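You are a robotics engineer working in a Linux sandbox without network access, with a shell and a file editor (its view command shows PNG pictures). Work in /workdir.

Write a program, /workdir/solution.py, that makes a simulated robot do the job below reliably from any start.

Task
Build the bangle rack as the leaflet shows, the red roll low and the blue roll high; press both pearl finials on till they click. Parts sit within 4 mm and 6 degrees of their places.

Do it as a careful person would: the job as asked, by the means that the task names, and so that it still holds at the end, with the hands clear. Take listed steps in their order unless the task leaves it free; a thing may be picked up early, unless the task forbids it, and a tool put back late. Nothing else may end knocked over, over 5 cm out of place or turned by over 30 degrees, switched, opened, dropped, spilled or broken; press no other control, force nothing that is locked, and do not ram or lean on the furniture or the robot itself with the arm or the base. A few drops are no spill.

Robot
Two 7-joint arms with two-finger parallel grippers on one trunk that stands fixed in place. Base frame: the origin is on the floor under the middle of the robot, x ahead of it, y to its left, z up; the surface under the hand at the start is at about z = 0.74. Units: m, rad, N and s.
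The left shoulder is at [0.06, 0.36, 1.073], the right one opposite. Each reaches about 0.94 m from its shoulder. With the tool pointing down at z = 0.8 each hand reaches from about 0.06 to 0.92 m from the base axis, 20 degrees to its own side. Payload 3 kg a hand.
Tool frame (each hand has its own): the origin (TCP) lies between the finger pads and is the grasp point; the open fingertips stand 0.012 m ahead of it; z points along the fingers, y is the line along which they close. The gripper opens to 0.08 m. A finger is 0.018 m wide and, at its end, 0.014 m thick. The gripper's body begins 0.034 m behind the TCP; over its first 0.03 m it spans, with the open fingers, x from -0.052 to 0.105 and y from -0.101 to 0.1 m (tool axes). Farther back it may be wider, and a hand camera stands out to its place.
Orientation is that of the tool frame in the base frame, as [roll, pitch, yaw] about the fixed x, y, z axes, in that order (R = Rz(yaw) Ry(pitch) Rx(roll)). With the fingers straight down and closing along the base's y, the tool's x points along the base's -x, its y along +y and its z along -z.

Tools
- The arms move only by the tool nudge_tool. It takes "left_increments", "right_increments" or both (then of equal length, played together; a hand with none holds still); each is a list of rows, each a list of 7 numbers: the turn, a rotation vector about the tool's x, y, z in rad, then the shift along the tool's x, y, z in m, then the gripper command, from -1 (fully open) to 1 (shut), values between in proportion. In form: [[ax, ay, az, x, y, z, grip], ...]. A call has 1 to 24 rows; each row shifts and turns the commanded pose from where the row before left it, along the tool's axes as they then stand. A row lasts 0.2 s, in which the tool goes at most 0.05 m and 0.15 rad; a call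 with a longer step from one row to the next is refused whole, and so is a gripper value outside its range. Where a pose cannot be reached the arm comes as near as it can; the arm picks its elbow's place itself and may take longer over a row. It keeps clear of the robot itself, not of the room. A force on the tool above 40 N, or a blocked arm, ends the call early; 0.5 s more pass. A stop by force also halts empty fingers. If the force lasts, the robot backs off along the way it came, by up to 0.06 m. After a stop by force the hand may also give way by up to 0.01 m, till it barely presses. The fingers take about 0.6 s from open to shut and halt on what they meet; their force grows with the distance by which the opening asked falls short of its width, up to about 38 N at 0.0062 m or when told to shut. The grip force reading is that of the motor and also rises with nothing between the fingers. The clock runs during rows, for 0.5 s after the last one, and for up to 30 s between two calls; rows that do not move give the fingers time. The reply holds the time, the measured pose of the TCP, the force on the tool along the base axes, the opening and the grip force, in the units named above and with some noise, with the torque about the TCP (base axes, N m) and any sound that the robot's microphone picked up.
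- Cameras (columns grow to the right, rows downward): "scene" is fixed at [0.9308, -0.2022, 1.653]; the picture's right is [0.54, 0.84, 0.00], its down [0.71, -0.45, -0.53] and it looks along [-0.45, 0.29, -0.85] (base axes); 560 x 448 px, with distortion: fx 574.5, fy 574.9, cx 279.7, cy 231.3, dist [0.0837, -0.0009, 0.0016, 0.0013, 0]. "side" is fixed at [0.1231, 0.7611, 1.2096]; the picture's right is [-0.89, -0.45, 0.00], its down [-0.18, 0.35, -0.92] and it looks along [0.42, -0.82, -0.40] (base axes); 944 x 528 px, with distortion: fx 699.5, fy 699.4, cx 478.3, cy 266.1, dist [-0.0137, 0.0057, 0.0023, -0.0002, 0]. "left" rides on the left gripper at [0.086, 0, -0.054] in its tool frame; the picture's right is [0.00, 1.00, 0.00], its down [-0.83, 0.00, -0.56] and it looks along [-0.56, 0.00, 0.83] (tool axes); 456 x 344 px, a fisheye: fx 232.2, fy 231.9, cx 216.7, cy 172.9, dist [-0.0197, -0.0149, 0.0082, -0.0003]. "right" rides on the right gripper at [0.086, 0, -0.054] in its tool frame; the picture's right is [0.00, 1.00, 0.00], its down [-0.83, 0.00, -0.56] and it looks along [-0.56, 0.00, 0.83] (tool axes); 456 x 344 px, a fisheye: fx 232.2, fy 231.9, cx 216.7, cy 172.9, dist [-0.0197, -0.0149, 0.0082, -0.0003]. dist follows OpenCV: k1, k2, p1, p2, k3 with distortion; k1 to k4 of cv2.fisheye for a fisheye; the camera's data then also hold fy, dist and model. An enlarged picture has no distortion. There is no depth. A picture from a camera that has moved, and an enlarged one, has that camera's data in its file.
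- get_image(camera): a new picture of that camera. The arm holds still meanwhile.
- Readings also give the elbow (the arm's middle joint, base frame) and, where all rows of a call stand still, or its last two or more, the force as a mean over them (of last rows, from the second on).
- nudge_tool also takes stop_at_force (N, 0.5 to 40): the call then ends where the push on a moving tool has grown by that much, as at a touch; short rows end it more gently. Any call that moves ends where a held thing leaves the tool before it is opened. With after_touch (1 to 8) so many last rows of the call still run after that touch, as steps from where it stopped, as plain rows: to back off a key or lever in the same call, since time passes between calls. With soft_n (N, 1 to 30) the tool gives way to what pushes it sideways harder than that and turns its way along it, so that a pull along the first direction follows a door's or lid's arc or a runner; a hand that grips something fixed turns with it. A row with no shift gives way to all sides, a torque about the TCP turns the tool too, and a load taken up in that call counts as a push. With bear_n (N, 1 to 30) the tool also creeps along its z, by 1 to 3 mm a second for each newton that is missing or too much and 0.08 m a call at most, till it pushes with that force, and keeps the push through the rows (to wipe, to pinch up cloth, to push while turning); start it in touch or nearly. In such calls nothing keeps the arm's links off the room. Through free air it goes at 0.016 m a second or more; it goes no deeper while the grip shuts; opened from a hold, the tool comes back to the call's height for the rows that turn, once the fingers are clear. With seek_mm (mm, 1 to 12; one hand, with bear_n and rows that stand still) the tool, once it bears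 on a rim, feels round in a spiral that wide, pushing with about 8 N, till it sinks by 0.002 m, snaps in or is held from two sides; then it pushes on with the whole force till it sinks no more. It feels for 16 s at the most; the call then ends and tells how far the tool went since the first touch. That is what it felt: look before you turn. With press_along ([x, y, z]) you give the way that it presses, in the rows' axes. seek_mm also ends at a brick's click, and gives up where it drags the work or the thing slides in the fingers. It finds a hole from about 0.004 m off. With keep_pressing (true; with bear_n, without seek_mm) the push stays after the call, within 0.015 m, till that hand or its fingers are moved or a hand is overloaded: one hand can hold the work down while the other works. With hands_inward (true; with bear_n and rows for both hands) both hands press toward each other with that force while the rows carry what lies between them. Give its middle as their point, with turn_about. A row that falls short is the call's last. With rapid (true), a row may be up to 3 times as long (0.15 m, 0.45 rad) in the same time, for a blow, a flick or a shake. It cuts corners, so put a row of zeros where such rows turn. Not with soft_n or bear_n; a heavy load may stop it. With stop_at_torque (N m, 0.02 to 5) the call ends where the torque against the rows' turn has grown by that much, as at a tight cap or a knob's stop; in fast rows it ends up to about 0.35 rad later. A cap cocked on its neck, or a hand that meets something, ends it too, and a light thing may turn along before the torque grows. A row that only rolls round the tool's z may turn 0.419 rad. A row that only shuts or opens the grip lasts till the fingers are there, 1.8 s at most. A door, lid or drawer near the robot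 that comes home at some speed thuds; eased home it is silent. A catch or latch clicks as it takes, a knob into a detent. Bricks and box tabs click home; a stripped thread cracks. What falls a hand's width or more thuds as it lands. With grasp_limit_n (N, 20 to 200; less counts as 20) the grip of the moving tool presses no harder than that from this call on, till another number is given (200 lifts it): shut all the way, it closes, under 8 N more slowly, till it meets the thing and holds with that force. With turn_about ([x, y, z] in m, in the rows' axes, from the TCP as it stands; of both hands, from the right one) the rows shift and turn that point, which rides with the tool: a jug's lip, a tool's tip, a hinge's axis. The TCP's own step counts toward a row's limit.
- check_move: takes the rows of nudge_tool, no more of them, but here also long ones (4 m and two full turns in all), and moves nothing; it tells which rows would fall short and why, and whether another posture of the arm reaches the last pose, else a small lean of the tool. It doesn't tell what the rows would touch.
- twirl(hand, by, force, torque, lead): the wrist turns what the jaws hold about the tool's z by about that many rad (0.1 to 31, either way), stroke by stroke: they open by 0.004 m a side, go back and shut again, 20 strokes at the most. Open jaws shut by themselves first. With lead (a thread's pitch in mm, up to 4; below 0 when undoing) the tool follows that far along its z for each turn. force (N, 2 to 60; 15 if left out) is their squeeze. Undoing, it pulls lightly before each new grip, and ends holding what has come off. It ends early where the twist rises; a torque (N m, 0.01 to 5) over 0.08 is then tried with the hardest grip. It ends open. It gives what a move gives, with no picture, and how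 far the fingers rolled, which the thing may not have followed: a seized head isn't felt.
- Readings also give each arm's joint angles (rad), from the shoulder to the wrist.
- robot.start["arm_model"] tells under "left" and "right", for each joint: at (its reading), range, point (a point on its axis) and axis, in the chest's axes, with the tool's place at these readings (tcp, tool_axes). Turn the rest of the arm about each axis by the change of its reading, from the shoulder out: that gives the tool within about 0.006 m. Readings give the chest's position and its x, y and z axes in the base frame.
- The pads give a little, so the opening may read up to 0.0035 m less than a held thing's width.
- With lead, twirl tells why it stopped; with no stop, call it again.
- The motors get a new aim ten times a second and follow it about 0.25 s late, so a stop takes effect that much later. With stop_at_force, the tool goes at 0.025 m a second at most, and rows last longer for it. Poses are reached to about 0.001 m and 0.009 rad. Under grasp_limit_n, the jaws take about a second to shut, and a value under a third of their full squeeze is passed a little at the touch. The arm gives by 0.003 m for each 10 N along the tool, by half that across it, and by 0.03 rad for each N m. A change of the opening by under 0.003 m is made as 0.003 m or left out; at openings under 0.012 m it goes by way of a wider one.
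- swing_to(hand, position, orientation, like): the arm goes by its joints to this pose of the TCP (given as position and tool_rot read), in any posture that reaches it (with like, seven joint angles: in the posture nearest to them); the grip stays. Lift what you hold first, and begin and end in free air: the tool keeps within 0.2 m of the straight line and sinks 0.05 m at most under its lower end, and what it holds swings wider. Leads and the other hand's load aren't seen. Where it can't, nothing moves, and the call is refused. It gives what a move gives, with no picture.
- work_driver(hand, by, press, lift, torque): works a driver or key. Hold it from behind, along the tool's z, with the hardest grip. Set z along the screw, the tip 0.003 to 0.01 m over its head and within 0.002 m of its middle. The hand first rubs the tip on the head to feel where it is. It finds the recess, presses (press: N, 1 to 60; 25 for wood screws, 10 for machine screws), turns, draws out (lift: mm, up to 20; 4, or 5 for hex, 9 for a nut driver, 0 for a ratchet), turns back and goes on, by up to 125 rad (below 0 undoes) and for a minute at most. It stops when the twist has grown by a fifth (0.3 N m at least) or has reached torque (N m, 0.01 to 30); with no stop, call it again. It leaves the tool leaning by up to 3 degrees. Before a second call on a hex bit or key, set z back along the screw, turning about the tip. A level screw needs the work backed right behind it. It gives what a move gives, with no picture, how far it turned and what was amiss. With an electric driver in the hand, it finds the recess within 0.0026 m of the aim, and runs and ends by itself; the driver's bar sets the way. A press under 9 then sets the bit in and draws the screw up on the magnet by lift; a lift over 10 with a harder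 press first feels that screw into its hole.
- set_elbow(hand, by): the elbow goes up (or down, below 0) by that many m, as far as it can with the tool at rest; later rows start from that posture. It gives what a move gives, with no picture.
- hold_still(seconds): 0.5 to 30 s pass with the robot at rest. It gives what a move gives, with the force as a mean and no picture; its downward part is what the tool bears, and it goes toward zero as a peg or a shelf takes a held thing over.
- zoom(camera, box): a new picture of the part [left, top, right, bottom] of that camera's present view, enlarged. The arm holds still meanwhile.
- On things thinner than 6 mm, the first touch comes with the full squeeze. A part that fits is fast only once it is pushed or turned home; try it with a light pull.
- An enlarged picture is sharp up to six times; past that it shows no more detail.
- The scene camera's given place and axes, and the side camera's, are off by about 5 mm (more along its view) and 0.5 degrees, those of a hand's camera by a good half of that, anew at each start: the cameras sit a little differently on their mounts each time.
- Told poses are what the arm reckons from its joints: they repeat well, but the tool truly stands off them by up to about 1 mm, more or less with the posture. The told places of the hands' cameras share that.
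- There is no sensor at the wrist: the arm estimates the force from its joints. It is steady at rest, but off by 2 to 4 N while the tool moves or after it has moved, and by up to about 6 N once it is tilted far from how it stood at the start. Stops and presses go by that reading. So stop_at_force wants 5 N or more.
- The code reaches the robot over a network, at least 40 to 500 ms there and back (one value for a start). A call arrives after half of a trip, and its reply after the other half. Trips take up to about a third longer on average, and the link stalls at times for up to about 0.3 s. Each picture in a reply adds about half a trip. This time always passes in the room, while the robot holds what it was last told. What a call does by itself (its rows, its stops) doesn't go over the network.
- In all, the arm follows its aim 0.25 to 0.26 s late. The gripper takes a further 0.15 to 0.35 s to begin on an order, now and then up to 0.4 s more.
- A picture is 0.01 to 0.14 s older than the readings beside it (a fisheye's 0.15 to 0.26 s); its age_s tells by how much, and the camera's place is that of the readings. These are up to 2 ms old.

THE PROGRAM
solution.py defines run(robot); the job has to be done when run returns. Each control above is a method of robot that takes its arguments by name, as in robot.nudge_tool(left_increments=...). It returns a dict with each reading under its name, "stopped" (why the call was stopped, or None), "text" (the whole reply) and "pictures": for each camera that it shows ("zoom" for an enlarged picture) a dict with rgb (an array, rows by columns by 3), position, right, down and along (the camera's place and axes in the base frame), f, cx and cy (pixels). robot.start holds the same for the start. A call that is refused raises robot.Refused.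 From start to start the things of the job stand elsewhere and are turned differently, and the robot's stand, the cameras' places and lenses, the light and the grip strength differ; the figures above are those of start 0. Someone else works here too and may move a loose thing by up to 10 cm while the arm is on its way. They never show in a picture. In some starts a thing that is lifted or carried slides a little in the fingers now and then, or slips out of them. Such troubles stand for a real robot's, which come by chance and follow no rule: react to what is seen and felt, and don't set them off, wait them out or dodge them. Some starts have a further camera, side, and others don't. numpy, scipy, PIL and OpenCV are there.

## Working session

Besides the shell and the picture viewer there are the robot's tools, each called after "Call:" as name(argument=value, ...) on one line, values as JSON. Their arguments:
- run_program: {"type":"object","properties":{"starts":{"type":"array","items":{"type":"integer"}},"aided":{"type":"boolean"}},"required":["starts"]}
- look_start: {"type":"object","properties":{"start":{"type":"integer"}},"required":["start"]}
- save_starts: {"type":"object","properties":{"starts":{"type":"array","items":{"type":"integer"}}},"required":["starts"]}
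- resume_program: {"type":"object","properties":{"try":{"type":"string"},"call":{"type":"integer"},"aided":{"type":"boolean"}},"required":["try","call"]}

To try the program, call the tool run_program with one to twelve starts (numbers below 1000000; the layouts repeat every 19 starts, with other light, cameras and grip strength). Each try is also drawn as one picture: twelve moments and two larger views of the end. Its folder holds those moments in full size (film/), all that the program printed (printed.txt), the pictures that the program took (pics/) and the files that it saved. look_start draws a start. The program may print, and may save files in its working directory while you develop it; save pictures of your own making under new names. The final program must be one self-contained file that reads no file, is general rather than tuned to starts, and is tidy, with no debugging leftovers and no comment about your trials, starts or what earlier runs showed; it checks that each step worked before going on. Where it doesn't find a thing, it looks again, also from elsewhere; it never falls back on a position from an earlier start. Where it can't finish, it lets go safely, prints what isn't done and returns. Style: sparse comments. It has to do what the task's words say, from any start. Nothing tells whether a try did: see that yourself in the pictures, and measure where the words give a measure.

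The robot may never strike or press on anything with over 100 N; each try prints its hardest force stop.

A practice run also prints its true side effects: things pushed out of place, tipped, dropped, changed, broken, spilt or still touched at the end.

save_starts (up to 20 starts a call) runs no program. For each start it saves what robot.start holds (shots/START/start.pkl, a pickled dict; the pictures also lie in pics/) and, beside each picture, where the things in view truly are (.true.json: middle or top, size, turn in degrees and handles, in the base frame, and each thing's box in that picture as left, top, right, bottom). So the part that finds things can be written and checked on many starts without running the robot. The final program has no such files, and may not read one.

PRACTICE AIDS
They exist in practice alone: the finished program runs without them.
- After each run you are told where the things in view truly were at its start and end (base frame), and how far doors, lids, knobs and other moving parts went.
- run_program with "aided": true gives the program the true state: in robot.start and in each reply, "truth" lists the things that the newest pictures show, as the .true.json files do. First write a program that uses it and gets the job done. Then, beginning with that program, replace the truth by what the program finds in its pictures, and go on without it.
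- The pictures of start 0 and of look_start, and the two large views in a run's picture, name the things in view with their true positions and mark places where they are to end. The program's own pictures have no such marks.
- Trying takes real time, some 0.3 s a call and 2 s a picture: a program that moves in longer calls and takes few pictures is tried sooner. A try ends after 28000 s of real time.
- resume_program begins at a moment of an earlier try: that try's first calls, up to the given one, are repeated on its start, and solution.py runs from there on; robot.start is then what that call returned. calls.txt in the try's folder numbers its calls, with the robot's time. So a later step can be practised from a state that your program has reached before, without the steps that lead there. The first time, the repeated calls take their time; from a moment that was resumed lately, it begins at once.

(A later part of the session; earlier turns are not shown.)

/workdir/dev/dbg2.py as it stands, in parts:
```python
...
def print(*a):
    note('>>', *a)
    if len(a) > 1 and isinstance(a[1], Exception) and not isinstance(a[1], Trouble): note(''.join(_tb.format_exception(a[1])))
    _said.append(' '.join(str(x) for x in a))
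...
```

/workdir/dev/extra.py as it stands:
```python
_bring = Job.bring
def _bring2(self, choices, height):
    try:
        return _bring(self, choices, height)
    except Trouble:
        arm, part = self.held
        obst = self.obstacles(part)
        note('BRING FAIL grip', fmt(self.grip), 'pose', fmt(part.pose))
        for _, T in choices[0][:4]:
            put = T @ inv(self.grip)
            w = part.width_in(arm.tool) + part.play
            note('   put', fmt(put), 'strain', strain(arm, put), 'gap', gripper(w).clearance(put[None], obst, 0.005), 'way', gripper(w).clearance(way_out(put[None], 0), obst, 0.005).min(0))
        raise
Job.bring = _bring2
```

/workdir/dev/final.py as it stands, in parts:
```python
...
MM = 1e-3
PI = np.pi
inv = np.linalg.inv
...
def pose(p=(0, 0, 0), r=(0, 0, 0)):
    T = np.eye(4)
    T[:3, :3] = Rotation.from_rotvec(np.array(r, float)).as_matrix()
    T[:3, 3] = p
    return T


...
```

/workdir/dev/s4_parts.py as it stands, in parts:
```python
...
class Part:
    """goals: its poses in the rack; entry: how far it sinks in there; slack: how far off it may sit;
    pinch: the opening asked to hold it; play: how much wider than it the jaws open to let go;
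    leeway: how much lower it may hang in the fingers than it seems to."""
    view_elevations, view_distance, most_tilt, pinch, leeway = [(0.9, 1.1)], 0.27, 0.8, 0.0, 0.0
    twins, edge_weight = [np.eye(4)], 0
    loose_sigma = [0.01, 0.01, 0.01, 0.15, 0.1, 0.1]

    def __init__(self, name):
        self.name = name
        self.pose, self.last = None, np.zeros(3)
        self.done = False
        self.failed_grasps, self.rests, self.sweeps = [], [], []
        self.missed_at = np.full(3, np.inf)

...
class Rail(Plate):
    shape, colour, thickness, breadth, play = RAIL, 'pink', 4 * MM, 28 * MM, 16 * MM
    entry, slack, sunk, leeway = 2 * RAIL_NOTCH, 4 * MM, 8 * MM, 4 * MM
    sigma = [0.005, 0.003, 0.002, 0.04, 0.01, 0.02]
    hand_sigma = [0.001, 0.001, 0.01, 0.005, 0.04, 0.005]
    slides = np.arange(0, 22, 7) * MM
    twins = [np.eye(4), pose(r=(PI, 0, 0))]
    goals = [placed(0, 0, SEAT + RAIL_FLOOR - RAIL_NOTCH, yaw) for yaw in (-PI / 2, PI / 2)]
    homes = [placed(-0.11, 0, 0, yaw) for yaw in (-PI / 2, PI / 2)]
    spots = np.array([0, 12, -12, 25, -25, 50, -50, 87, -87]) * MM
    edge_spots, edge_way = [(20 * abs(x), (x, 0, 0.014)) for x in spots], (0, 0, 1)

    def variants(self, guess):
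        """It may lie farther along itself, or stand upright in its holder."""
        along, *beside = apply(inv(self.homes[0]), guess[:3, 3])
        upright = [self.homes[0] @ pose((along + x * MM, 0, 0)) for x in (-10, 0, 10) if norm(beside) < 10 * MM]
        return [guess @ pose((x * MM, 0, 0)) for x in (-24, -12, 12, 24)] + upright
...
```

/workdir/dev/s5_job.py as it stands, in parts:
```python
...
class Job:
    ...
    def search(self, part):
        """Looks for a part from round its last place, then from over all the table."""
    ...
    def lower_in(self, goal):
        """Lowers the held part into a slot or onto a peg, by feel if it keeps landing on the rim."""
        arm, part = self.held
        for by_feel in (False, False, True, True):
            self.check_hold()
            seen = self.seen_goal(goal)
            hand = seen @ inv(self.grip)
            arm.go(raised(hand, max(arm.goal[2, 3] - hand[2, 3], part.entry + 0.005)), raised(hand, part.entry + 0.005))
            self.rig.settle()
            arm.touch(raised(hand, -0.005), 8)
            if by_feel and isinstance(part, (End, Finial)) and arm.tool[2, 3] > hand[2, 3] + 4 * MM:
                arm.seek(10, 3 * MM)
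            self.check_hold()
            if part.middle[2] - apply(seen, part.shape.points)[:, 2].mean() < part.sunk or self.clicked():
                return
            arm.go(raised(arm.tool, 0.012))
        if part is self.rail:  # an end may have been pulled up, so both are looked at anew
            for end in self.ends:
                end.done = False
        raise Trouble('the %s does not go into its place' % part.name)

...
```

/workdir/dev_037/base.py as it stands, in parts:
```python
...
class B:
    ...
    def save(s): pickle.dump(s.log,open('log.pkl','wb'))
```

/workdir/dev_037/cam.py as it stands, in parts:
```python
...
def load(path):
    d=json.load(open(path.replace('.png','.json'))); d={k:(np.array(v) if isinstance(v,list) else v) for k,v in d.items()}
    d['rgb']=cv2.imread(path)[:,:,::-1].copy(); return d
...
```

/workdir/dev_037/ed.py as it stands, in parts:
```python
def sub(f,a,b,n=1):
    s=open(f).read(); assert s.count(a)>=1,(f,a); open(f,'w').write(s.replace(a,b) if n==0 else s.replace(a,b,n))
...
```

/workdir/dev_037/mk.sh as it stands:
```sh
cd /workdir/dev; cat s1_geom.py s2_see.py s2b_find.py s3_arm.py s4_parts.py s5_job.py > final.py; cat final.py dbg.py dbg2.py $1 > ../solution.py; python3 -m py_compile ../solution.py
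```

Call:
run_program(starts=[50002,50012,50013,50014,50015,50016,50017,50018,50019,50020,50021,50022])

```text
start 50002: the program ran to its end; ended at 727 s after 391 calls; force stops 0; side effects: none; picture: runs/053_start50002/film.png
truly, at the start (base frame, m): rack end middle [0.633, 0.09, 0.822], turned -90.0 degrees; rack end middle [0.623, -0.21, 0.822], turned 90.0 degrees; tie rail middle [0.478, -0.06, 0.766], turned -90.0 degrees; bangle roll middle [0.573, 0.136, 0.767], turned 167.0 degrees; bangle roll middle [0.532, -0.26, 0.767], turned -169.0 degrees; pearl finial middle [0.706, -0.032, 0.76], turned 39.0 degrees; pearl finial middle [0.655, -0.337, 0.76], turned 154.0 degrees; rack plinth middle [0.588, -0.06, 0.763], turned -90.0 degrees; grey work board middle [0.588, -0.06, 0.755], turned -90.0 degrees
truly, at the end (base frame, m): rack end middle [0.593, 0.015, 0.827], turned -90.0 degrees; rack end middle [0.593, -0.135, 0.826], turned -90.0 degrees; tie rail middle [0.589, -0.06, 0.855], turned -90.0 degrees; bangle roll middle [0.547, -0.06, 0.839], turned 90.0 degrees; bangle roll middle [0.63, -0.059, 0.879], turned -90.0 degrees; pearl finial middle [0.648, -0.135, 0.897], turned 39.0 degrees; pearl finial middle [0.648, 0.016, 0.897], turned 140.0 degrees
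the rack is built

start 50012: the program ran to its end; ended at 1237 s after 581 calls; force stops 0; side effects: none; picture: runs/053_start50012/film.png
truly, at the start (base frame, m): rack end middle [0.483, 0.19, 0.822], turned -90.0 degrees; rack end middle [0.473, -0.11, 0.822], turned 90.0 degrees; tie rail middle [0.328, 0.04, 0.766], turned -90.0 degrees; bangle roll middle [0.533, 0.44, 0.755], turned 169.0 degrees; bangle roll middle [0.474, -0.246, 0.766], turned 70.0 degrees; pearl finial middle [0.324, 0.259, 0.76], turned 107.0 degrees; pearl finial middle [0.344, -0.083, 0.76], turned 69.0 degrees; bangle rack leaflet middle [0.718, -0.032, 0.873], turned -87.0 degrees; rack plinth middle [0.438, 0.04, 0.763], turned -90.0 degrees; grey work board middle [0.438, 0.04, 0.755], turned -90.0 degrees
truly, at the end (base frame, m): rack end middle [0.444, 0.115, 0.827], turned -90.0 degrees; rack end middle [0.443, -0.035, 0.826], turned -90.0 degrees; tie rail middle [0.439, 0.04, 0.855], turned -90.0 degrees; bangle roll middle [0.397, 0.041, 0.839], turned 90.0 degrees; bangle roll middle [0.481, 0.041, 0.879], turned 90.0 degrees; pearl finial middle [0.499, 0.114, 0.897], turned 113.0 degrees; pearl finial middle [0.498, -0.035, 0.897], turned 98.0 degrees
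trouble: the right hand was stopped: stopped in row 11 (right hand): the held thing left the tool; the commanded pose is now the measured one
trouble: the tie rail is not seen where it lay
trouble: the right hand was stopped: stopped in row 17 (right hand): the held thing left the tool; the commanded pose is now the measured one
the rack is built

start 50013: the program ran to its end; ended at 671 s after 431 calls; force stops 0; side effects: none; picture: runs/053_start50013/film.png
truly, at the start (base frame, m): rack end middle [0.533, 0.14, 0.822], turned -90.0 degrees; rack end middle [0.523, -0.16, 0.822], turned 90.0 degrees; tie rail middle [0.378, -0.01, 0.766], turned -90.0 degrees; bangle roll middle [0.508, 0.225, 0.77], turned 0.0 degrees; bangle roll middle [0.48, -0.302, 0.765], turned -104.0 degrees; pearl finial middle [0.489, 0.171, 0.76], turned -12.0 degrees; pearl finial middle [0.602, -0.062, 0.76], turned -116.0 degrees; bangle rack leaflet middle [0.779, -0.084, 0.873], turned -80.0 degrees; rack plinth middle [0.488, -0.01, 0.763], turned -90.0 degrees; grey work board middle [0.488, -0.01, 0.755], turned -90.0 degrees
truly, at the end (base frame, m): rack end middle [0.493, 0.065, 0.826], turned -90.0 degrees; rack end middle [0.493, -0.084, 0.827], turned -90.0 degrees; tie rail middle [0.489, -0.01, 0.855], turned -90.0 degrees; bangle roll middle [0.446, -0.01, 0.839], turned -90.0 degrees; bangle roll middle [0.531, -0.009, 0.879], turned -90.0 degrees; pearl finial middle [0.548, 0.065, 0.897], turned -75.0 degrees; pearl finial middle [0.548, -0.084, 0.897], turned -117.0 degrees
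the rack is built

start 50014: the program ran to its end; ended at 768 s after 512 calls; force stops 0; side effects: none; picture: runs/053_start50014/film.png
truly, at the start (base frame, m): rack end middle [0.633, 0.19, 0.822], turned -90.0 degrees; rack end middle [0.623, -0.11, 0.822], turned 90.0 degrees; tie rail middle [0.478, 0.04, 0.766], turned -90.0 degrees; bangle roll middle [0.509, 0.25, 0.767], turned 97.0 degrees; bangle roll middle [0.614, -0.235, 0.767], turned -105.0 degrees; pearl finial middle [0.459, 0.278, 0.76], turned 4.0 degrees; pearl finial middle [0.424, -0.214, 0.748], turned 51.0 degrees; rack plinth middle [0.588, 0.04, 0.763], turned -90.0 degrees; grey work board middle [0.588, 0.04, 0.755], turned -90.0 degrees; bangle rack leaflet middle [0.877, -0.069, 0.873], turned -101.0 degrees
truly, at the end (base frame, m): rack end middle [0.593, 0.115, 0.826], turned -90.0 degrees; rack end middle [0.593, -0.034, 0.827], turned -90.0 degrees; tie rail middle [0.588, 0.04, 0.855], turned -90.0 degrees; bangle roll middle [0.547, 0.04, 0.839], turned 90.0 degrees; bangle roll middle [0.631, 0.04, 0.879], turned -90.0 degrees; pearl finial middle [0.648, 0.115, 0.897], turned 5.0 degrees; pearl finial middle [0.648, -0.034, 0.897], turned -23.0 degrees
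the rack is built

start 50015: the program ran to its end; ended at 776 s after 413 calls; force stops 0; side effects: none; picture: runs/053_start50015/film.png
truly, at the start (base frame, m): rack end middle [0.533, 0.19, 0.822], turned -90.0 degrees; rack end middle [0.523, -0.11, 0.822], turned 90.0 degrees; tie rail middle [0.378, 0.04, 0.766], turned -90.0 degrees; bangle roll middle [0.433, 0.398, 0.756], turned -109.0 degrees; bangle roll middle [0.424, -0.206, 0.77], turned -161.0 degrees; pearl finial middle [0.364, -0.113, 0.76], turned 97.0 degrees; pearl finial middle [0.612, -0.136, 0.76], turned -108.0 degrees; bangle rack leaflet middle [0.781, 0.081, 0.873], turned -88.0 degrees; rack plinth middle [0.488, 0.04, 0.763], turned -90.0 degrees; grey work board middle [0.488, 0.04, 0.755], turned -90.0 degrees
truly, at the end (base frame, m): rack end middle [0.493, 0.115, 0.827], turned -90.0 degrees; rack end middle [0.493, -0.035, 0.826], turned -90.0 degrees; tie rail middle [0.489, 0.04, 0.855], turned -90.0 degrees; bangle roll middle [0.446, 0.039, 0.839], turned -90.0 degrees; bangle roll middle [0.53, 0.038, 0.879], turned -90.0 degrees; pearl finial middle [0.548, 0.116, 0.897], turned 97.0 degrees; pearl finial middle [0.548, -0.035, 0.897], turned -107.0 degrees
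trouble: the blue roll slipped out of the fingers
the rack is built

start 50016: the program ran to its end; ended at 695 s after 409 calls; force stops 0; side effects: none; picture: runs/053_start50016/film.png
truly, at the start (base frame, m): rack end middle [0.683, 0.09, 0.822], turned -90.0 degrees; rack end middle [0.673, -0.21, 0.822], turned 90.0 degrees; tie rail middle [0.528, -0.06, 0.766], turned -90.0 degrees; bangle roll middle [0.517, 0.37, 0.755], turned -153.0 degrees; bangle roll middle [0.523, -0.324, 0.767], turned 76.0 degrees; pearl finial middle [0.5, -0.044, 0.76], turned 39.0 degrees; pearl finial middle [0.765, -0.252, 0.76], turned 128.0 degrees; rack plinth middle [0.638, -0.06, 0.763], turned -90.0 degrees; grey work board middle [0.638, -0.06, 0.755], turned -90.0 degrees
truly, at the end (base frame, m): rack end middle [0.643, 0.015, 0.827], turned -90.0 degrees; rack end middle [0.643, -0.135, 0.826], turned -90.0 degrees; tie rail middle [0.639, -0.06, 0.855], turned -90.0 degrees; bangle roll middle [0.597, -0.06, 0.839], turned -90.0 degrees; bangle roll middle [0.681, -0.06, 0.879], turned 90.0 degrees; pearl finial middle [0.698, 0.015, 0.897], turned 54.0 degrees; pearl finial middle [0.698, -0.135, 0.897], turned 128.0 degrees
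the rack is built

start 50017: the program ran to its end; ended at 686 s after 460 calls; force stops 0; side effects: none; picture: runs/053_start50017/film.png
truly, at the start (base frame, m): rack end middle [0.583, 0.19, 0.822], turned -90.0 degrees; rack end middle [0.573, -0.11, 0.822], turned 90.0 degrees; tie rail middle [0.428, 0.04, 0.766], turned -90.0 degrees; bangle roll middle [0.626, 0.418, 0.755], turned -61.0 degrees; bangle roll middle [0.649, 0.036, 0.767], turned -88.0 degrees; pearl finial middle [0.407, -0.092, 0.76], turned -138.0 degrees; pearl finial middle [0.531, -0.177, 0.76], turned 15.0 degrees; rack plinth middle [0.538, 0.04, 0.763], turned -90.0 degrees; grey work board middle [0.538, 0.04, 0.755], turned -90.0 degrees; bangle rack leaflet middle [0.826, 0.092, 0.873], turned -97.0 degrees
truly, at the end (base frame, m): rack end middle [0.543, 0.115, 0.826], turned -90.0 degrees; rack end middle [0.543, -0.035, 0.826], turned -90.0 degrees; tie rail middle [0.539, 0.041, 0.855], turned -90.0 degrees; bangle roll middle [0.496, 0.041, 0.839], turned -90.0 degrees; bangle roll middle [0.58, 0.041, 0.879], turned -90.0 degrees; pearl finial middle [0.598, 0.116, 0.897], turned -130.0 degrees; pearl finial middle [0.598, -0.035, 0.897], turned -10.0 degrees
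trouble: the finial is not seen where it lay
the rack is built

start 50018: the program ran to its end; ended at 786 s after 423 calls; force stops 0; side effects: none; picture: runs/053_start50018/film.png
truly, at the start (base frame, m): rack end middle [0.633, 0.09, 0.822], turned -90.0 degrees; rack end middle [0.623, -0.21, 0.822], turned 90.0 degrees; tie rail middle [0.478, -0.06, 0.766], turned -90.0 degrees; bangle roll middle [0.596, 0.193, 0.767], turned 137.0 degrees; bangle roll middle [0.519, -0.309, 0.767], turned -25.0 degrees; pearl finial middle [0.449, 0.133, 0.76], turned 142.0 degrees; pearl finial middle [0.463, -0.182, 0.76], turned 50.0 degrees; rack plinth middle [0.588, -0.06, 0.763], turned -90.0 degrees; grey work board middle [0.588, -0.06, 0.755], turned -90.0 degrees
truly, at the end (base frame, m): rack end middle [0.594, 0.015, 0.827], turned -90.0 degrees; rack end middle [0.593, -0.135, 0.826], turned -90.0 degrees; tie rail middle [0.589, -0.06, 0.855], turned -90.0 degrees; bangle roll middle [0.547, -0.06, 0.839], turned 90.0 degrees; bangle roll middle [0.631, -0.061, 0.879], turned -90.0 degrees; pearl finial middle [0.649, 0.014, 0.897], turned 143.0 degrees; pearl finial middle [0.648, -0.135, 0.897], turned 44.0 degrees
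the rack is built

start 50019: the program ran to its end; ended at 729 s after 488 calls; force stops 0; side effects: none; picture: runs/053_start50019/film.png
truly, at the start (base frame, m): rack end middle [0.533, 0.14, 0.822], turned -90.0 degrees; rack end middle [0.523, -0.16, 0.822], turned 90.0 degrees; tie rail middle [0.378, -0.01, 0.766], turned -90.0 degrees; bangle roll middle [0.555, 0.172, 0.767], turned 0.0 degrees; bangle roll middle [0.607, -0.019, 0.767], turned 87.0 degrees; pearl finial middle [0.491, 0.296, 0.748], turned 59.0 degrees; pearl finial middle [0.431, -0.184, 0.76], turned -152.0 degrees; rack plinth middle [0.488, -0.01, 0.763], turned -90.0 degrees; grey work board middle [0.488, -0.01, 0.755], turned -90.0 degrees; bangle rack leaflet middle [0.801, 0.027, 0.873], turned -84.0 degrees
truly, at the end (base frame, m): rack end middle [0.493, 0.065, 0.827], turned -90.0 degrees; rack end middle [0.493, -0.085, 0.826], turned -90.0 degrees; tie rail middle [0.488, -0.01, 0.855], turned -90.0 degrees; bangle roll middle [0.445, -0.012, 0.839], turned -90.0 degrees; bangle roll middle [0.529, -0.011, 0.879], turned 90.0 degrees; pearl finial middle [0.548, 0.066, 0.897], turned 27.0 degrees; pearl finial middle [0.548, -0.085, 0.897], turned -124.0 degrees
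the rack is built

start 50020: the program ran to its end; ended at 1330 s after 864 calls; force stops 0; side effects: none; picture: runs/053_start50020/film.png
truly, at the start (base frame, m): rack end middle [0.483, 0.19, 0.822], turned -90.0 degrees; rack end middle [0.473, -0.11, 0.822], turned 90.0 degrees; tie rail middle [0.328, 0.04, 0.766], turned -90.0 degrees; bangle roll middle [0.476, 0.242, 0.767], turned -175.0 degrees; bangle roll middle [0.485, -0.149, 0.767], turned 169.0 degrees; pearl finial middle [0.541, 0.077, 0.76], turned 31.0 degrees; pearl finial middle [0.244, -0.124, 0.748], turned 98.0 degrees; bangle rack leaflet middle [0.714, -0.011, 0.873], turned -84.0 degrees; rack plinth middle [0.438, 0.04, 0.763], turned -90.0 degrees; grey work board middle [0.438, 0.04, 0.755], turned -90.0 degrees
truly, at the end (base frame, m): rack end middle [0.443, 0.115, 0.826], turned -90.0 degrees; rack end middle [0.443, -0.035, 0.827], turned -90.0 degrees; tie rail middle [0.439, 0.04, 0.855], turned -90.0 degrees; bangle roll middle [0.397, 0.04, 0.839], turned 90.0 degrees; bangle roll middle [0.48, 0.039, 0.879], turned 90.0 degrees; pearl finial middle [0.498, 0.115, 0.897], turned 33.0 degrees; pearl finial middle [0.498, -0.034, 0.897], turned -158.0 degrees
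trouble: the tie rail does not go into its place
trouble: the tie rail does not go into its place
trouble: the left hand was stopped: stopped in row 2 (left hand): the held thing left the tool; the commanded pose is now the measured one
trouble: the right arm was stopped: stopped (right hand): the held thing left the tool; the commanded pose is now the measured one
trouble: the finial is not seen where it lay
the rack is built

start 50021: the program ran to its end; ended at 575 s after 389 calls; force stops 0; side effects: none; picture: runs/053_start50021/film.png
truly, at the start (base frame, m): rack end middle [0.633, 0.09, 0.822], turned -90.0 degrees; rack end middle [0.623, -0.21, 0.822], turned 90.0 degrees; tie rail middle [0.478, -0.06, 0.766], turned -90.0 degrees; bangle roll middle [0.573, 0.136, 0.767], turned 167.0 degrees; bangle roll middle [0.532, -0.26, 0.767], turned -169.0 degrees; pearl finial middle [0.706, -0.032, 0.76], turned 39.0 degrees; pearl finial middle [0.655, -0.337, 0.76], turned 154.0 degrees; rack plinth middle [0.588, -0.06, 0.763], turned -90.0 degrees; grey work board middle [0.588, -0.06, 0.755], turned -90.0 degrees
truly, at the end (base frame, m): rack end middle [0.593, 0.015, 0.826], turned -90.0 degrees; rack end middle [0.593, -0.135, 0.826], turned -90.0 degrees; tie rail middle [0.589, -0.06, 0.855], turned -90.0 degrees; bangle roll middle [0.547, -0.06, 0.839], turned 90.0 degrees; bangle roll middle [0.63, -0.059, 0.879], turned -90.0 degrees; pearl finial middle [0.648, -0.135, 0.897], turned 39.0 degrees; pearl finial middle [0.648, 0.016, 0.897], turned 141.0 degrees
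the rack is built

start 50022: the program ran to its end; ended at 560 s after 379 calls; force stops 0; side effects: none; picture: runs/053_start50022/film.png
truly, at the start (base frame, m): rack end middle [0.583, 0.09, 0.822], turned -90.0 degrees; rack end middle [0.573, -0.21, 0.822], turned 90.0 degrees; tie rail middle [0.428, -0.06, 0.766], turned -90.0 degrees; bangle roll middle [0.436, 0.142, 0.767], turned -177.0 degrees; bangle roll middle [0.528, -0.354, 0.765], turned 82.0 degrees; pearl finial middle [0.403, 0.004, 0.76], turned 177.0 degrees; pearl finial middle [0.422, -0.18, 0.76], turned -72.0 degrees; rack plinth middle [0.538, -0.06, 0.763], turned -90.0 degrees; grey work board middle [0.538, -0.06, 0.755], turned -90.0 degrees; bangle rack leaflet middle [0.855, -0.056, 0.873], turned -106.0 degrees
truly, at the end (base frame, m): rack end middle [0.543, 0.015, 0.826], turned -90.0 degrees; rack end middle [0.543, -0.135, 0.827], turned -90.0 degrees; tie rail middle [0.539, -0.06, 0.855], turned -90.0 degrees; bangle roll middle [0.497, -0.06, 0.839], turned -90.0 degrees; bangle roll middle [0.58, -0.06, 0.879], turned 90.0 degrees; pearl finial middle [0.598, 0.015, 0.897], turned -168.0 degrees; pearl finial middle [0.598, -0.134, 0.897], turned -86.0 degrees
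the rack is built
```

```bash
cd /workdir; cp solution.py dev/final_053.py; rm -rf dev_053; mkdir dev_053; cp dev/s[1-5]*.py dev_053/; python3 - <<'E'
import glob,json
for f in sorted(glob.glob('runs/053_start50020/pics/*.json')):
    j=json.load(open(f)); n=f.split('/')[-1][:-5]
    if 190<int(n[:3])<640: print(n[:3],j.get('position'),end=' | ')
E
```

```text
193 [0.3691, 0.1156, 0.8951] | 201 [0.4029, 0.2771, 1.0355] | 207 [0.3283, -0.004, 1.0357] | 213 [0.4233, 0.0513, 1.032] | 219 [0.4257, -0.2721, 1.0315] | 226 [0.5512, -0.1112, 0.9369] | 232 [0.5454, -0.1104, 0.9219] | 237 [0.3691, -0.0359, 0.9334] | 238 [0.3691, -0.0359, 0.9334] | 244 [0.3686, -0.0363, 0.8955] | 253 [0.4475, -0.2013, 1.0362] | 258 [0.3009, 0.0471, 1.0362] | 264 [0.3697, -0.1216, 0.9765] | 269 [0.1666, -0.0034, 0.9768] | 275 [0.3267, -0.0591, 0.8683] | 282 [0.327, -0.0602, 0.853] | 285 [0.4383, -0.0581, 0.9607] | 286 [0.4383, -0.0581, 0.9607] | 292 [0.4378, -0.0574, 0.9249] | 296 [0.4378, -0.0574, 0.937] | 297 [0.4378, -0.0574, 0.937] | 303 [0.4383, -0.0589, 0.9234] | 306 [0.4383, -0.0591, 0.9349] | 307 [0.4383, -0.0591, 0.9349] | 313 [0.4382, -0.0588, 0.9228] | 316 [0.4383, -0.059, 0.9346] | 318 [0.4383, -0.059, 0.9346] | 324 [0.4378, -0.0584, 0.922] | 328 [0.4386, -0.0587, 0.9539] | 331 [0.328, -0.0597, 0.8432] | 332 [0.328, -0.0597, 0.8432] | 339 [0.3283, -0.0584, 0.8303] | 342 [0.3291, -0.0578, 0.8418] | 343 [0.3291, -0.0578, 0.8418] | 349 [0.3287, -0.0579, 0.8303] | 352 [0.329, -0.0577, 0.842] | 353 [0.329, -0.0577, 0.842] | 359 [0.3285, -0.0577, 0.8303] | 363 [0.3292, -0.0577, 0.8422] | 364 [0.3292, -0.0577, 0.8422] | 370 [0.3287, -0.0561, 0.8299] | 379 [0.4407, -0.043, 1.0859] | 384 [0.447, -0.052, 1.0375] | 390 [0.4033, 0.2776, 1.0353] | 393 [0.4442, 0.1337, 1.0353] | 400 [0.4474, -0.203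, 1.0357] | 405 [0.2914, 0.0522, 1.0847] | 409 [0.3417, -0.0827, 1.085] | 413 [0.3282, -0.1211, 0.9774] | 419 [0.161, 0.0462, 0.9779] | 425 [0.3261, -0.0523, 0.8686] | 431 [0.3274, -0.0525, 0.8547] | 434 [0.4373, -0.0569, 0.9627] | 435 [0.4373, -0.0569, 0.9627] | 442 [0.4384, -0.0564, 0.9274] | 445 [0.4385, -0.0565, 0.9392] | 446 [0.4384, -0.0565, 0.9393] | 452 [0.4382, -0.056, 0.9266] | 455 [0.438, -0.0562, 0.9387] | 456 [0.438, -0.0562, 0.9387] | 462 [0.4384, -0.0564, 0.9262] | 465 [0.4382, -0.0562, 0.9378] | 466 [0.4382, -0.0562, 0.9378] | 472 [0.4381, -0.0565, 0.9259] | 477 [0.4384, -0.0551, 0.9575] | 480 [0.3273, -0.0576, 0.8472] | 481 [0.3273, -0.0576, 0.8472] | 487 [0.3279, -0.0568, 0.8227] | 494 [0.4416, -0.0427, 1.0859] | 499 [0.4478, -0.0524, 1.0361] | 505 [0.402, 0.2766, 1.036] | 508 [0.446, 0.1318, 1.0358] | 514 [0.4492, -0.2029, 1.0351] | 517 [0.3293, -0.1255, 0.9774] | 523 [0.4938, 0.0435, 0.9777] | 529 [0.3283, -0.056, 0.8688] | 535 [0.3281, -0.0565, 0.8532] | 538 [0.4374, -0.0591, 0.96] | 539 [0.4374, -0.0591, 0.96] | 545 [0.4382, -0.0582, 0.912] | 553 [0.2784, -0.004, 1.0666] | 556 [0.5992, -0.0023, 1.0669] | 561 [0.4328, 0.3952, 0.9779] | 566 [0.3937, 0.0894, 0.9792] | 573 [0.438, 0.2316, 0.8703] | 583 [0.4402, 0.1205, 1.0853] | 586 [0.4364, 0.2455, 1.0849] | 589 [0.4865, 0.1365, 1.0854] | 592 [0.4349, 0.3971, 0.9769] | 597 [0.395, 0.0904, 0.9785] | 604 [0.4402, 0.2332, 0.874] | 610 [0.4369, 0.2337, 0.8577] | 613 [0.3836, 0.0813, 0.9439] | 614 [0.3836, 0.0813, 0.9439] | 619 [0.3852, 0.0819, 0.9] | 627 [0.2348, 0.0821, 1.0492] | 633 [0.5407, 0.124, 1.0508] | 636 [0.482, 0.0181, 0.9787] | 
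```

View /workdir/runs/053_start50020/film.png

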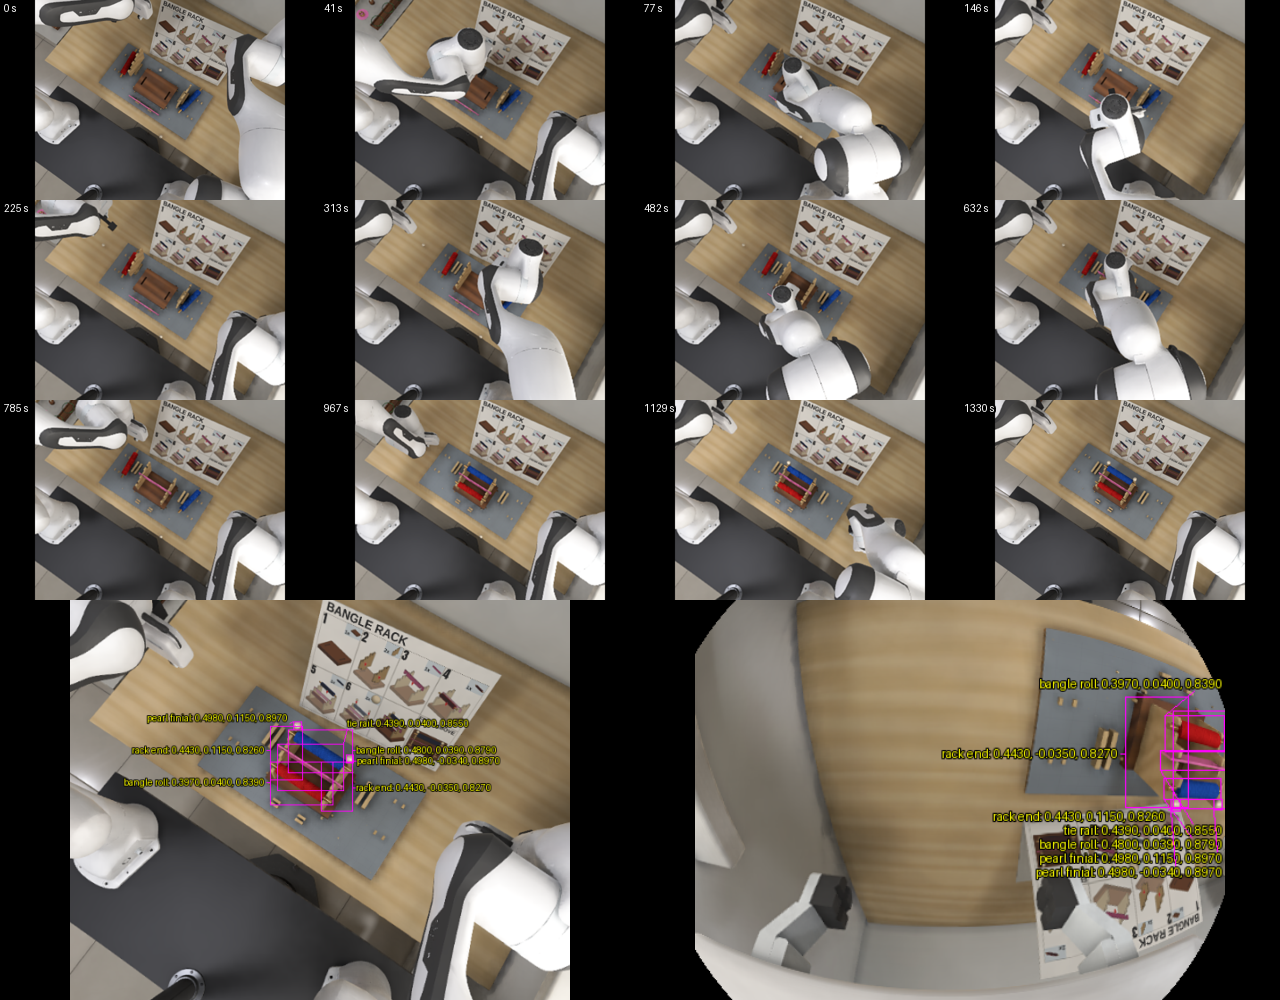

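```bash
cd /workdir; cat > dev/sh3.py <<'E'
import sys,glob
from PIL import Image, ImageDraw
run=sys.argv[1]; cols=int(sys.argv[2]); W,H=int(sys.argv[3]),int(sys.argv[4]); names=sys.argv[5:]
rows=-(-len(names)//cols)
sh=Image.new('RGB',(W*cols,H*rows))
for i,n in enumerate(names):
    im=Image.open(glob.glob(f'/workdir/runs/{run}/pics/{n}_*.png')[0]); im.thumbnail((W,H))
    ImageDraw.Draw(im).text((2,2),n,fill=(255,255,0))
    sh.paste(im,((i%cols)*W,(i//cols)*H))
sh.save('/tmp/s.png')
E
python3 dev/sh3.py 053_start50020 6 310 400 275 282 285 292 324 339 431 434 442 535 538 545
```

```text
(no output)
```

View /tmp/s.png

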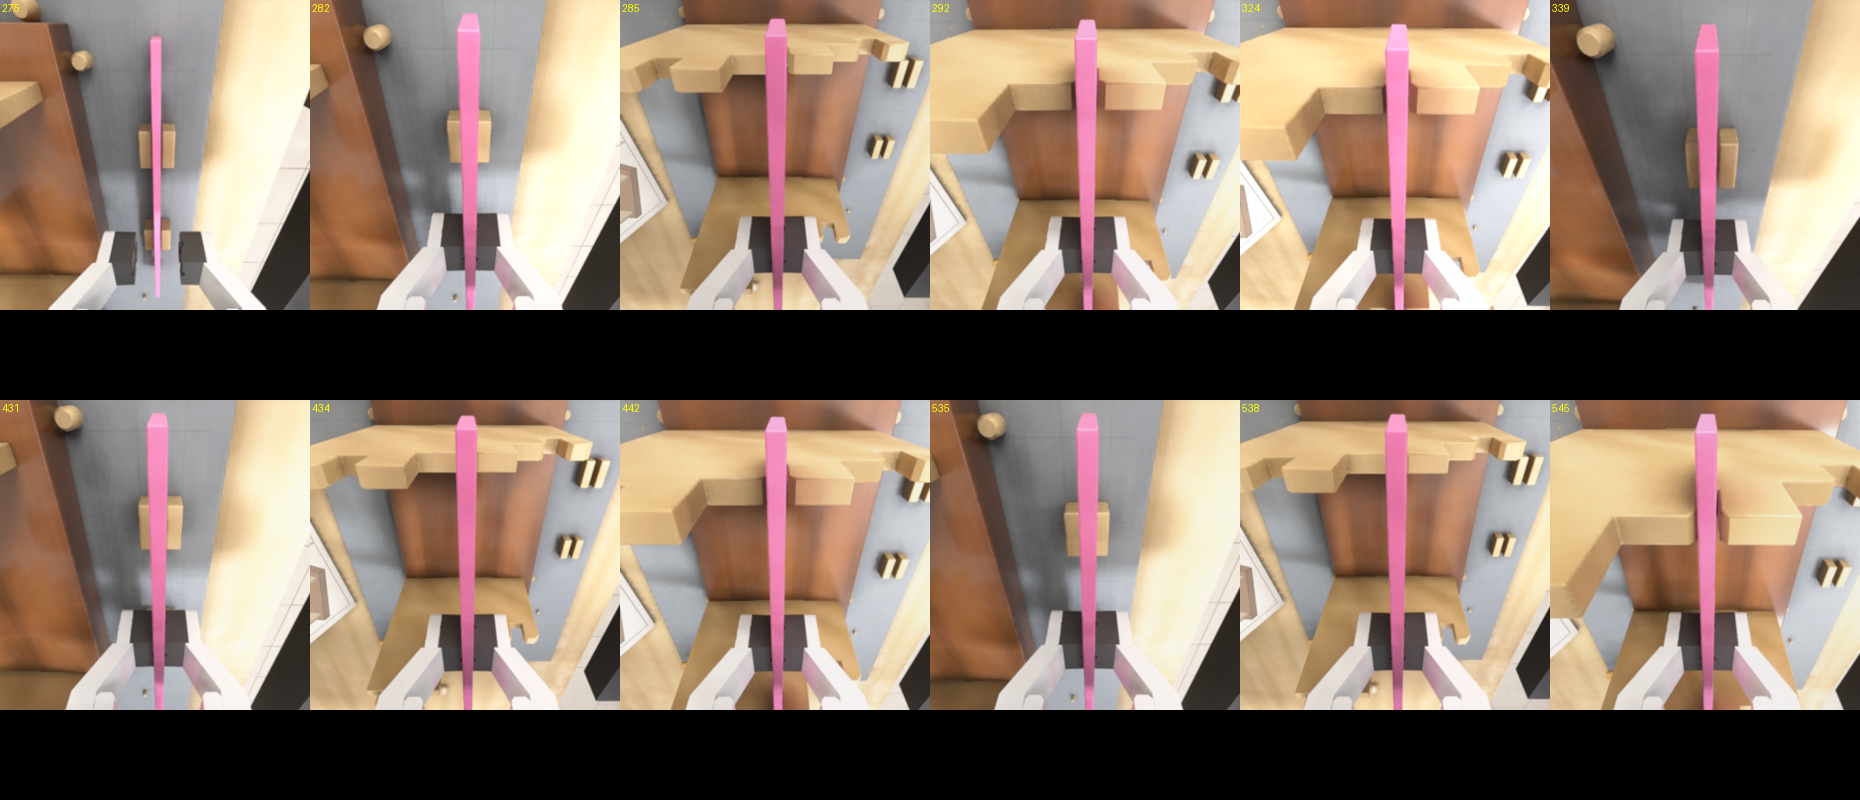

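```bash
cd /workdir; sed -n 18,45p dev/s1_geom.py; grep -n "^RAIL\b\|^END\b\|^END_\|^RAIL_" -A3 dev/s1_geom.py | head -50; grep -c "does not go" runs/0[3-5]*/printed.txt runs/0[3-5]*/notes.txt | grep -v ":0"; python3 - <<'E'
import json,glob,numpy as np
from scipy.spatial.transform import Rotation as R
for n in '275 282 285 292 296 303 313 324 331 339 349 359 370 425 431 434 442 452 462 472 480 487 529 535 538 545'.split():
    j=json.load(open(glob.glob(f'runs/053_start50020/pics/{n}_*.json')[0]))
    print(n,j['position'],j['right'],j['along'])
E
```

```text
norm = np.linalg.norm

BOARD_HEIGHT = 0.752
TABLE = -12 * MM
PLINTH_TOP = 22 * MM
HOLDER_TOP = 17 * MM
TABLE_FRONT = -0.2
SLOT_Y = 75 * MM
TAB = 18 * MM
SEAT = PLINTH_TOP - TAB
PEG = np.array([60, 0, 141]) * MM
END_TOP = 133 * MM
RAIL_FLOOR = 99 * MM
RAIL_NOTCH = 14 * MM
ROLL_NOTCH = {'red': (-42 * MM, 78 * MM), 'blue': (42 * MM, 118 * MM)}
ROLL_R, ROLL_HALF, AXLE_R, AXLE_HALF = 15 * MM, 68 * MM, 5 * MM, 91 * MM
RIBS_R = 14.6 * MM
PEARL_R, PEARL_FLAT = 9 * MM, 7 * MM
TIP = 12 * MM
HIGH = 0.25
APPROACH, SLANT = 0.03, 0.06
SAG = 0.02


class Trouble(Exception):
    pass


29:END_TOP = 133 * MM
30:RAIL_FLOOR = 99 * MM
31:RAIL_NOTCH = 14 * MM
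32-ROLL_NOTCH = {'red': (-42 * MM, 78 * MM), 'blue': (42 * MM, 118 * MM)}
33-ROLL_R, ROLL_HALF, AXLE_R, AXLE_HALF = 15 * MM, 68 * MM, 5 * MM, 91 * MM
34-RIBS_R = 14.6 * MM
--
326:END = Shape(plate_edges([(-23, 0), (23, 0), (25, 2), (25, 18), (70, 18), (70, 133)]
327-                        + notch(42, 5.6, 133, 118) + [(20, 133), (20, 113)]
328-                        + notch(0, 2.5, 113, 99) + [(-20, 113), (-20, 93)]
329-                        + notch(-42, 5.6, 93, 78) + [(-56, 93), (-60, 89), (-60, 18), (-25, 18), (-25, 2)], 4),
--
334:RAIL = Shape(plate_edges([(-95, 0)] + notch(-75, 4.5, 0, 14)[::-1] + notch(75, 4.5, 0, 14)[::-1]
335-                         + [(95, 0), (95, 28), (-95, 28)], 2),
336-             Boxes.of((-95, 95, -2, 2, 14, 28), (-70.5, 70.5, -2, 2, 0, 16), (-95, -79.5, -2, 2, 0, 16),
337-                      (79.5, 95, -2, 2, 0, 16)))
runs/045_start2004/printed.txt:1
runs/049_start2010/printed.txt:1
runs/053_start50020/printed.txt:2
runs/045_start2004/notes.txt:3
runs/049_start2010/notes.txt:1
275 [0.3267, -0.0591, 0.8683] [-1.0, 0.0022, -0.0033] [0.004, 0.5615, -0.8275]
282 [0.327, -0.0602, 0.853] [-1.0, 0.0024, 0.0015] [0.0001, 0.5673, -0.8234]
285 [0.4383, -0.0581, 0.9607] [-1.0, -0.0021, -0.0068] [0.0043, 0.5732, -0.8194]
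292 [0.4378, -0.0574, 0.9249] [-1.0, -0.0006, -0.005] [0.0037, 0.5788, -0.8155]
296 [0.4378, -0.0574, 0.937] [-1.0, -0.0006, -0.0052] [0.0038, 0.5786, -0.8157]
303 [0.4383, -0.0589, 0.9234] [-1.0, -0.0051, -0.0054] [0.0013, 0.5925, -0.8055]
313 [0.4382, -0.0588, 0.9228] [-1.0, -0.0027, -0.0072] [0.0041, 0.5992, -0.8005]
324 [0.4378, -0.0584, 0.922] [-0.9999, -0.0009, -0.0114] [0.0085, 0.6044, -0.7966]
331 [0.328, -0.0597, 0.8432] [-1.0, -0.001, -0.0098] [0.0072, 0.6108, -0.7918]
339 [0.3283, -0.0584, 0.8303] [-1.0, -0.0008, -0.0096] [0.0071, 0.6105, -0.792]
349 [0.3287, -0.0579, 0.8303] [-1.0, -0.0011, -0.0096] [0.0069, 0.6107, -0.7919]
359 [0.3285, -0.0577, 0.8303] [-1.0, -0.0007, -0.0099] [0.0073, 0.6106, -0.7918]
370 [0.3287, -0.0561, 0.8299] [-0.9999, -0.0014, -0.0115] [0.0082, 0.6154, -0.7882]
425 [0.3261, -0.0523, 0.8686] [-0.9999, 0.0022, -0.0124] [0.0115, 0.5575, -0.83]
431 [0.3274, -0.0525, 0.8547] [-1.0, 0.0013, -0.0074] [0.0069, 0.5559, -0.8312]
434 [0.4373, -0.0569, 0.9627] [-1.0, 0.0007, -0.0029] [0.0028, 0.5553, -0.8317]
442 [0.4384, -0.0564, 0.9274] [-1.0, 0.0007, 0.0019] [-0.0012, 0.5611, -0.8277]
452 [0.4382, -0.056, 0.9266] [-1.0, 0.0022, -0.0015] [0.0024, 0.5671, -0.8237]
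462 [0.4384, -0.0564, 0.9262] [-1.0, 0.0024, 0.0035] [-0.0014, 0.5729, -0.8196]
472 [0.4381, -0.0565, 0.9259] [-1.0, 0.0025, 0.0034] [-0.0014, 0.5726, -0.8198]
480 [0.3273, -0.0576, 0.8472] [-1.0, 0.0036, 0.0045] [-0.0016, 0.5795, -0.815]
487 [0.3279, -0.0568, 0.8227] [-1.0, 0.0043, 0.003] [-0.0, 0.5766, -0.817]
529 [0.3283, -0.056, 0.8688] [-0.9999, 0.0012, 0.0122] [-0.0095, 0.564, -0.8257]
535 [0.3281, -0.0565, 0.8532] [-0.9998, 0.0009, 0.0193] [-0.0154, 0.5598, -0.8286]
538 [0.4374, -0.0591, 0.96] [-1.0, 0.0019, -0.0008] [0.0017, 0.5635, -0.8262]
545 [0.4382, -0.0582, 0.912] [-1.0, 0.0021, -0.0046] [0.005, 0.5671, -0.8236]
```

```bash
cd /workdir; grep -n "^def notch" -A8 dev/s1_geom.py; python3 - <<'E'
import glob,re,collections
# rail insertions: number of seen_goal calls between take and build
cnt=collections.Counter(); ex=[]
for f in sorted(glob.glob('runs/0[2-5]*/notes.txt')):
    cur=None;n=0;zs=[]
    for l in open(f):
        m=re.search(r' take (left end|right end|tie rail|red roll|blue roll|finial) .* to \[(.*?)\] t(\d+)',l)
        if m:
            if cur and n: cnt[cur,n]+=1; ex.append((cur,n,f))
            cur=m.group(1); n=0
            if cur=='tie rail' and any(abs(float(v))>1 for v in m.group(2).split()): cur=None
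        if 'seen_goal' in l: n+=1
        if ' recover' in l or 'trouble' in l:
            if cur and n: cnt[cur,n]+=1; ex.append((cur,n,f))
            cur=None
    if cur and n: cnt[cur,n]+=1
for k in sorted(cnt): print(k,cnt[k])
print([(n,f.split('/')[1]) for c,n,f in ex if c=='tie rail' and n>1])
E
```

```text
318:def notch(x, half, top, floor, bevel=2):
319-    return [(x + half + bevel, top), (x + half, top - np.sign(top - floor) * bevel), (x + half, floor),
320-            (x - half, floor), (x - half, top - np.sign(top - floor) * bevel), (x - half - bevel, top)]
321-
322-
323-PLINTH = Shape(rim_edges(0, 0, 70, 100, 22) + rim_edges(0, 75, 25.5, 4.5, 22) + rim_edges(0, -75, 25.5, 4.5, 22),
324-               Boxes.of((-70, 70, -100, 100, 0, 22)))
325-BOARD = Shape(rim_edges(0, 0, 140, 280, 0), Boxes.of((-140, 140, -280, 280, -12, 0)), step=8)
326-END = Shape(plate_edges([(-23, 0), (23, 0), (25, 2), (25, 18), (70, 18), (70, 133)]
('blue roll', 1) 84
('finial', 1) 142
('finial', 4) 3
('left end', 1) 137
('left end', 2) 1
('left end', 3) 3
('left end', 4) 3
('red roll', 1) 84
('right end', 1) 158
('right end', 3) 2
('right end', 4) 1
('tie rail', 1) 95
('tie rail', 4) 1
[(4, '021_start7')]
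```

```bash
cd /workdir/dev; python3 - <<'E'
from ed import *
sub('s4_parts.py','''    leeway: how much lower it may hang in the fingers than it seems to."""
''','''    leeway: how much lower it may hang in the fingers than it seems to; aims: offsets for the tries to set it in."""
''')
sub('s4_parts.py','''    twins, edge_weight = [np.eye(4)], 0
''','''    twins, edge_weight, aims = [np.eye(4)], 0, np.zeros((4, 3))
''')
sub('s4_parts.py','''    slides = np.arange(0, 22, 7) * MM
    twins = [np.eye(4), pose(r=(PI, 0, 0))]
''','''    slides = np.arange(0, 22, 7) * MM
    aims = np.array([(0, 0, 0), (2, 0, 0), (-2, 0, 0), (0, 1.3, 0), (0, -1.3, 0)]) * MM
    twins = [np.eye(4), pose(r=(PI, 0, 0))]
''')
sub('s5_job.py','''        for by_feel in (False, False, True, True):
''','''        for misses, aim in enumerate(part.aims):
''')
sub('s5_job.py','''            hand = seen @ inv(self.grip)
''','''            hand = seen @ pose(aim) @ inv(self.grip)
''')
sub('s5_job.py','''            if by_feel and isinstance''','''            if misses > 1 and isinstance''')
E
sh mk.sh extra.py; diff final_053.py final.py; awk 'length>120' final.py | wc -l
```

```text
1210c1210
<     leeway: how much lower it may hang in the fingers than it seems to."""
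---
>     leeway: how much lower it may hang in the fingers than it seems to; aims: offsets for the tries to set it in."""
1212c1212
<     twins, edge_weight = [np.eye(4)], 0
---
>     twins, edge_weight, aims = [np.eye(4)], 0, np.zeros((4, 3))
1424a1425
>     aims = np.array([(0, 0, 0), (2, 0, 0), (-2, 0, 0), (0, 1.3, 0), (0, -1.3, 0)]) * MM
2136c2137
<         for by_feel in (False, False, True, True):
---
>         for misses, aim in enumerate(part.aims):
2139c2140
<             hand = seen @ inv(self.grip)
---
>             hand = seen @ pose(aim) @ inv(self.grip)
2143c2144
<             if by_feel and isinstance(part, (End, Finial)) and arm.tool[2, 3] > hand[2, 3] + 4 * MM:
---
>             if misses > 1 and isinstance(part, (End, Finial)) and arm.tool[2, 3] > hand[2, 3] + 4 * MM:
0
```

Call:
run_program(starts=[50020,50039,50058], aided=true)

```text
start 50020: the program ran to its end; ended at 827 s after 513 calls; force stops 0; side effects: none; picture: runs/054_start50020/film.png
truly, at the start (base frame, m): rack end middle [0.483, 0.19, 0.822], turned -90.0 degrees; rack end middle [0.473, -0.11, 0.822], turned 90.0 degrees; tie rail middle [0.328, 0.04, 0.766], turned -90.0 degrees; bangle roll middle [0.476, 0.242, 0.767], turned -175.0 degrees; bangle roll middle [0.485, -0.149, 0.767], turned 169.0 degrees; pearl finial middle [0.541, 0.077, 0.76], turned 31.0 degrees; pearl finial middle [0.244, -0.124, 0.748], turned 98.0 degrees; bangle rack leaflet middle [0.714, -0.011, 0.873], turned -84.0 degrees; rack plinth middle [0.438, 0.04, 0.763], turned -90.0 degrees; grey work board middle [0.438, 0.04, 0.755], turned -90.0 degrees
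truly, at the end (base frame, m): rack end middle [0.443, 0.114, 0.827], turned -90.0 degrees; rack end middle [0.443, -0.035, 0.826], turned -90.0 degrees; tie rail middle [0.439, 0.04, 0.855], turned -90.0 degrees; bangle roll middle [0.397, 0.041, 0.839], turned 90.0 degrees; bangle roll middle [0.48, 0.038, 0.879], turned 90.0 degrees; pearl finial middle [0.498, 0.114, 0.897], turned 31.0 degrees; pearl finial middle [0.498, -0.035, 0.897], turned -155.0 degrees
the rack is built

start 50039: the program ran to its end; ended at 961 s after 527 calls; force stops 1, the hardest at 40 N; side effects: none; picture: runs/054_start50039/film.png
truly, at the start (base frame, m): rack end middle [0.483, 0.19, 0.822], turned -90.0 degrees; rack end middle [0.473, -0.11, 0.822], turned 90.0 degrees; tie rail middle [0.328, 0.04, 0.766], turned -90.0 degrees; bangle roll middle [0.476, 0.242, 0.767], turned -175.0 degrees; bangle roll middle [0.485, -0.149, 0.767], turned 169.0 degrees; pearl finial middle [0.541, 0.077, 0.76], turned 31.0 degrees; pearl finial middle [0.244, -0.124, 0.748], turned 98.0 degrees; bangle rack leaflet middle [0.714, -0.011, 0.873], turned -84.0 degrees; rack plinth middle [0.438, 0.04, 0.763], turned -90.0 degrees; grey work board middle [0.438, 0.04, 0.755], turned -90.0 degrees
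truly, at the end (base frame, m): rack end middle [0.443, 0.115, 0.826], turned -90.0 degrees; rack end middle [0.443, -0.035, 0.826], turned -90.0 degrees; tie rail middle [0.439, 0.04, 0.855], turned -90.0 degrees; bangle roll middle [0.396, 0.038, 0.839], turned 90.0 degrees; bangle roll middle [0.48, 0.039, 0.879], turned 90.0 degrees; pearl finial middle [0.498, 0.116, 0.897], turned 34.0 degrees; pearl finial middle [0.498, -0.035, 0.897], turned -164.0 degrees
trouble: the left hand was stopped: stopped in row 2 (left hand): the  | the rack is built

start 50058: the program ran to its end; ended at 822 s after 536 calls; force stops 0; side effects: none; picture: runs/054_start50058/film.png
truly, at the start (base frame, m): rack end middle [0.483, 0.19, 0.822], turned -90.0 degrees; rack end middle [0.473, -0.11, 0.822], turned 90.0 degrees; tie rail middle [0.328, 0.04, 0.766], turned -90.0 degrees; bangle roll middle [0.476, 0.242, 0.767], turned -175.0 degrees; bangle roll middle [0.485, -0.149, 0.767], turned 169.0 degrees; pearl finial middle [0.541, 0.077, 0.76], turned 31.0 degrees; pearl finial middle [0.244, -0.124, 0.748], turned 98.0 degrees; bangle rack leaflet middle [0.714, -0.011, 0.873], turned -84.0 degrees; rack plinth middle [0.438, 0.04, 0.763], turned -90.0 degrees; grey work board middle [0.438, 0.04, 0.755], turned -90.0 degrees
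truly, at the end (base frame, m): rack end middle [0.443, 0.115, 0.827], turned -90.0 degrees; rack end middle [0.443, -0.035, 0.826], turned -90.0 degrees; tie rail middle [0.438, 0.04, 0.855], turned -90.0 degrees; bangle roll middle [0.396, 0.038, 0.839], turned 90.0 degrees; bangle roll middle [0.481, 0.039, 0.879], turned 90.0 degrees; pearl finial middle [0.498, 0.115, 0.897], turned 36.0 degrees; pearl finial middle [0.498, -0.034, 0.897], turned 171.0 degrees
the rack is built
```

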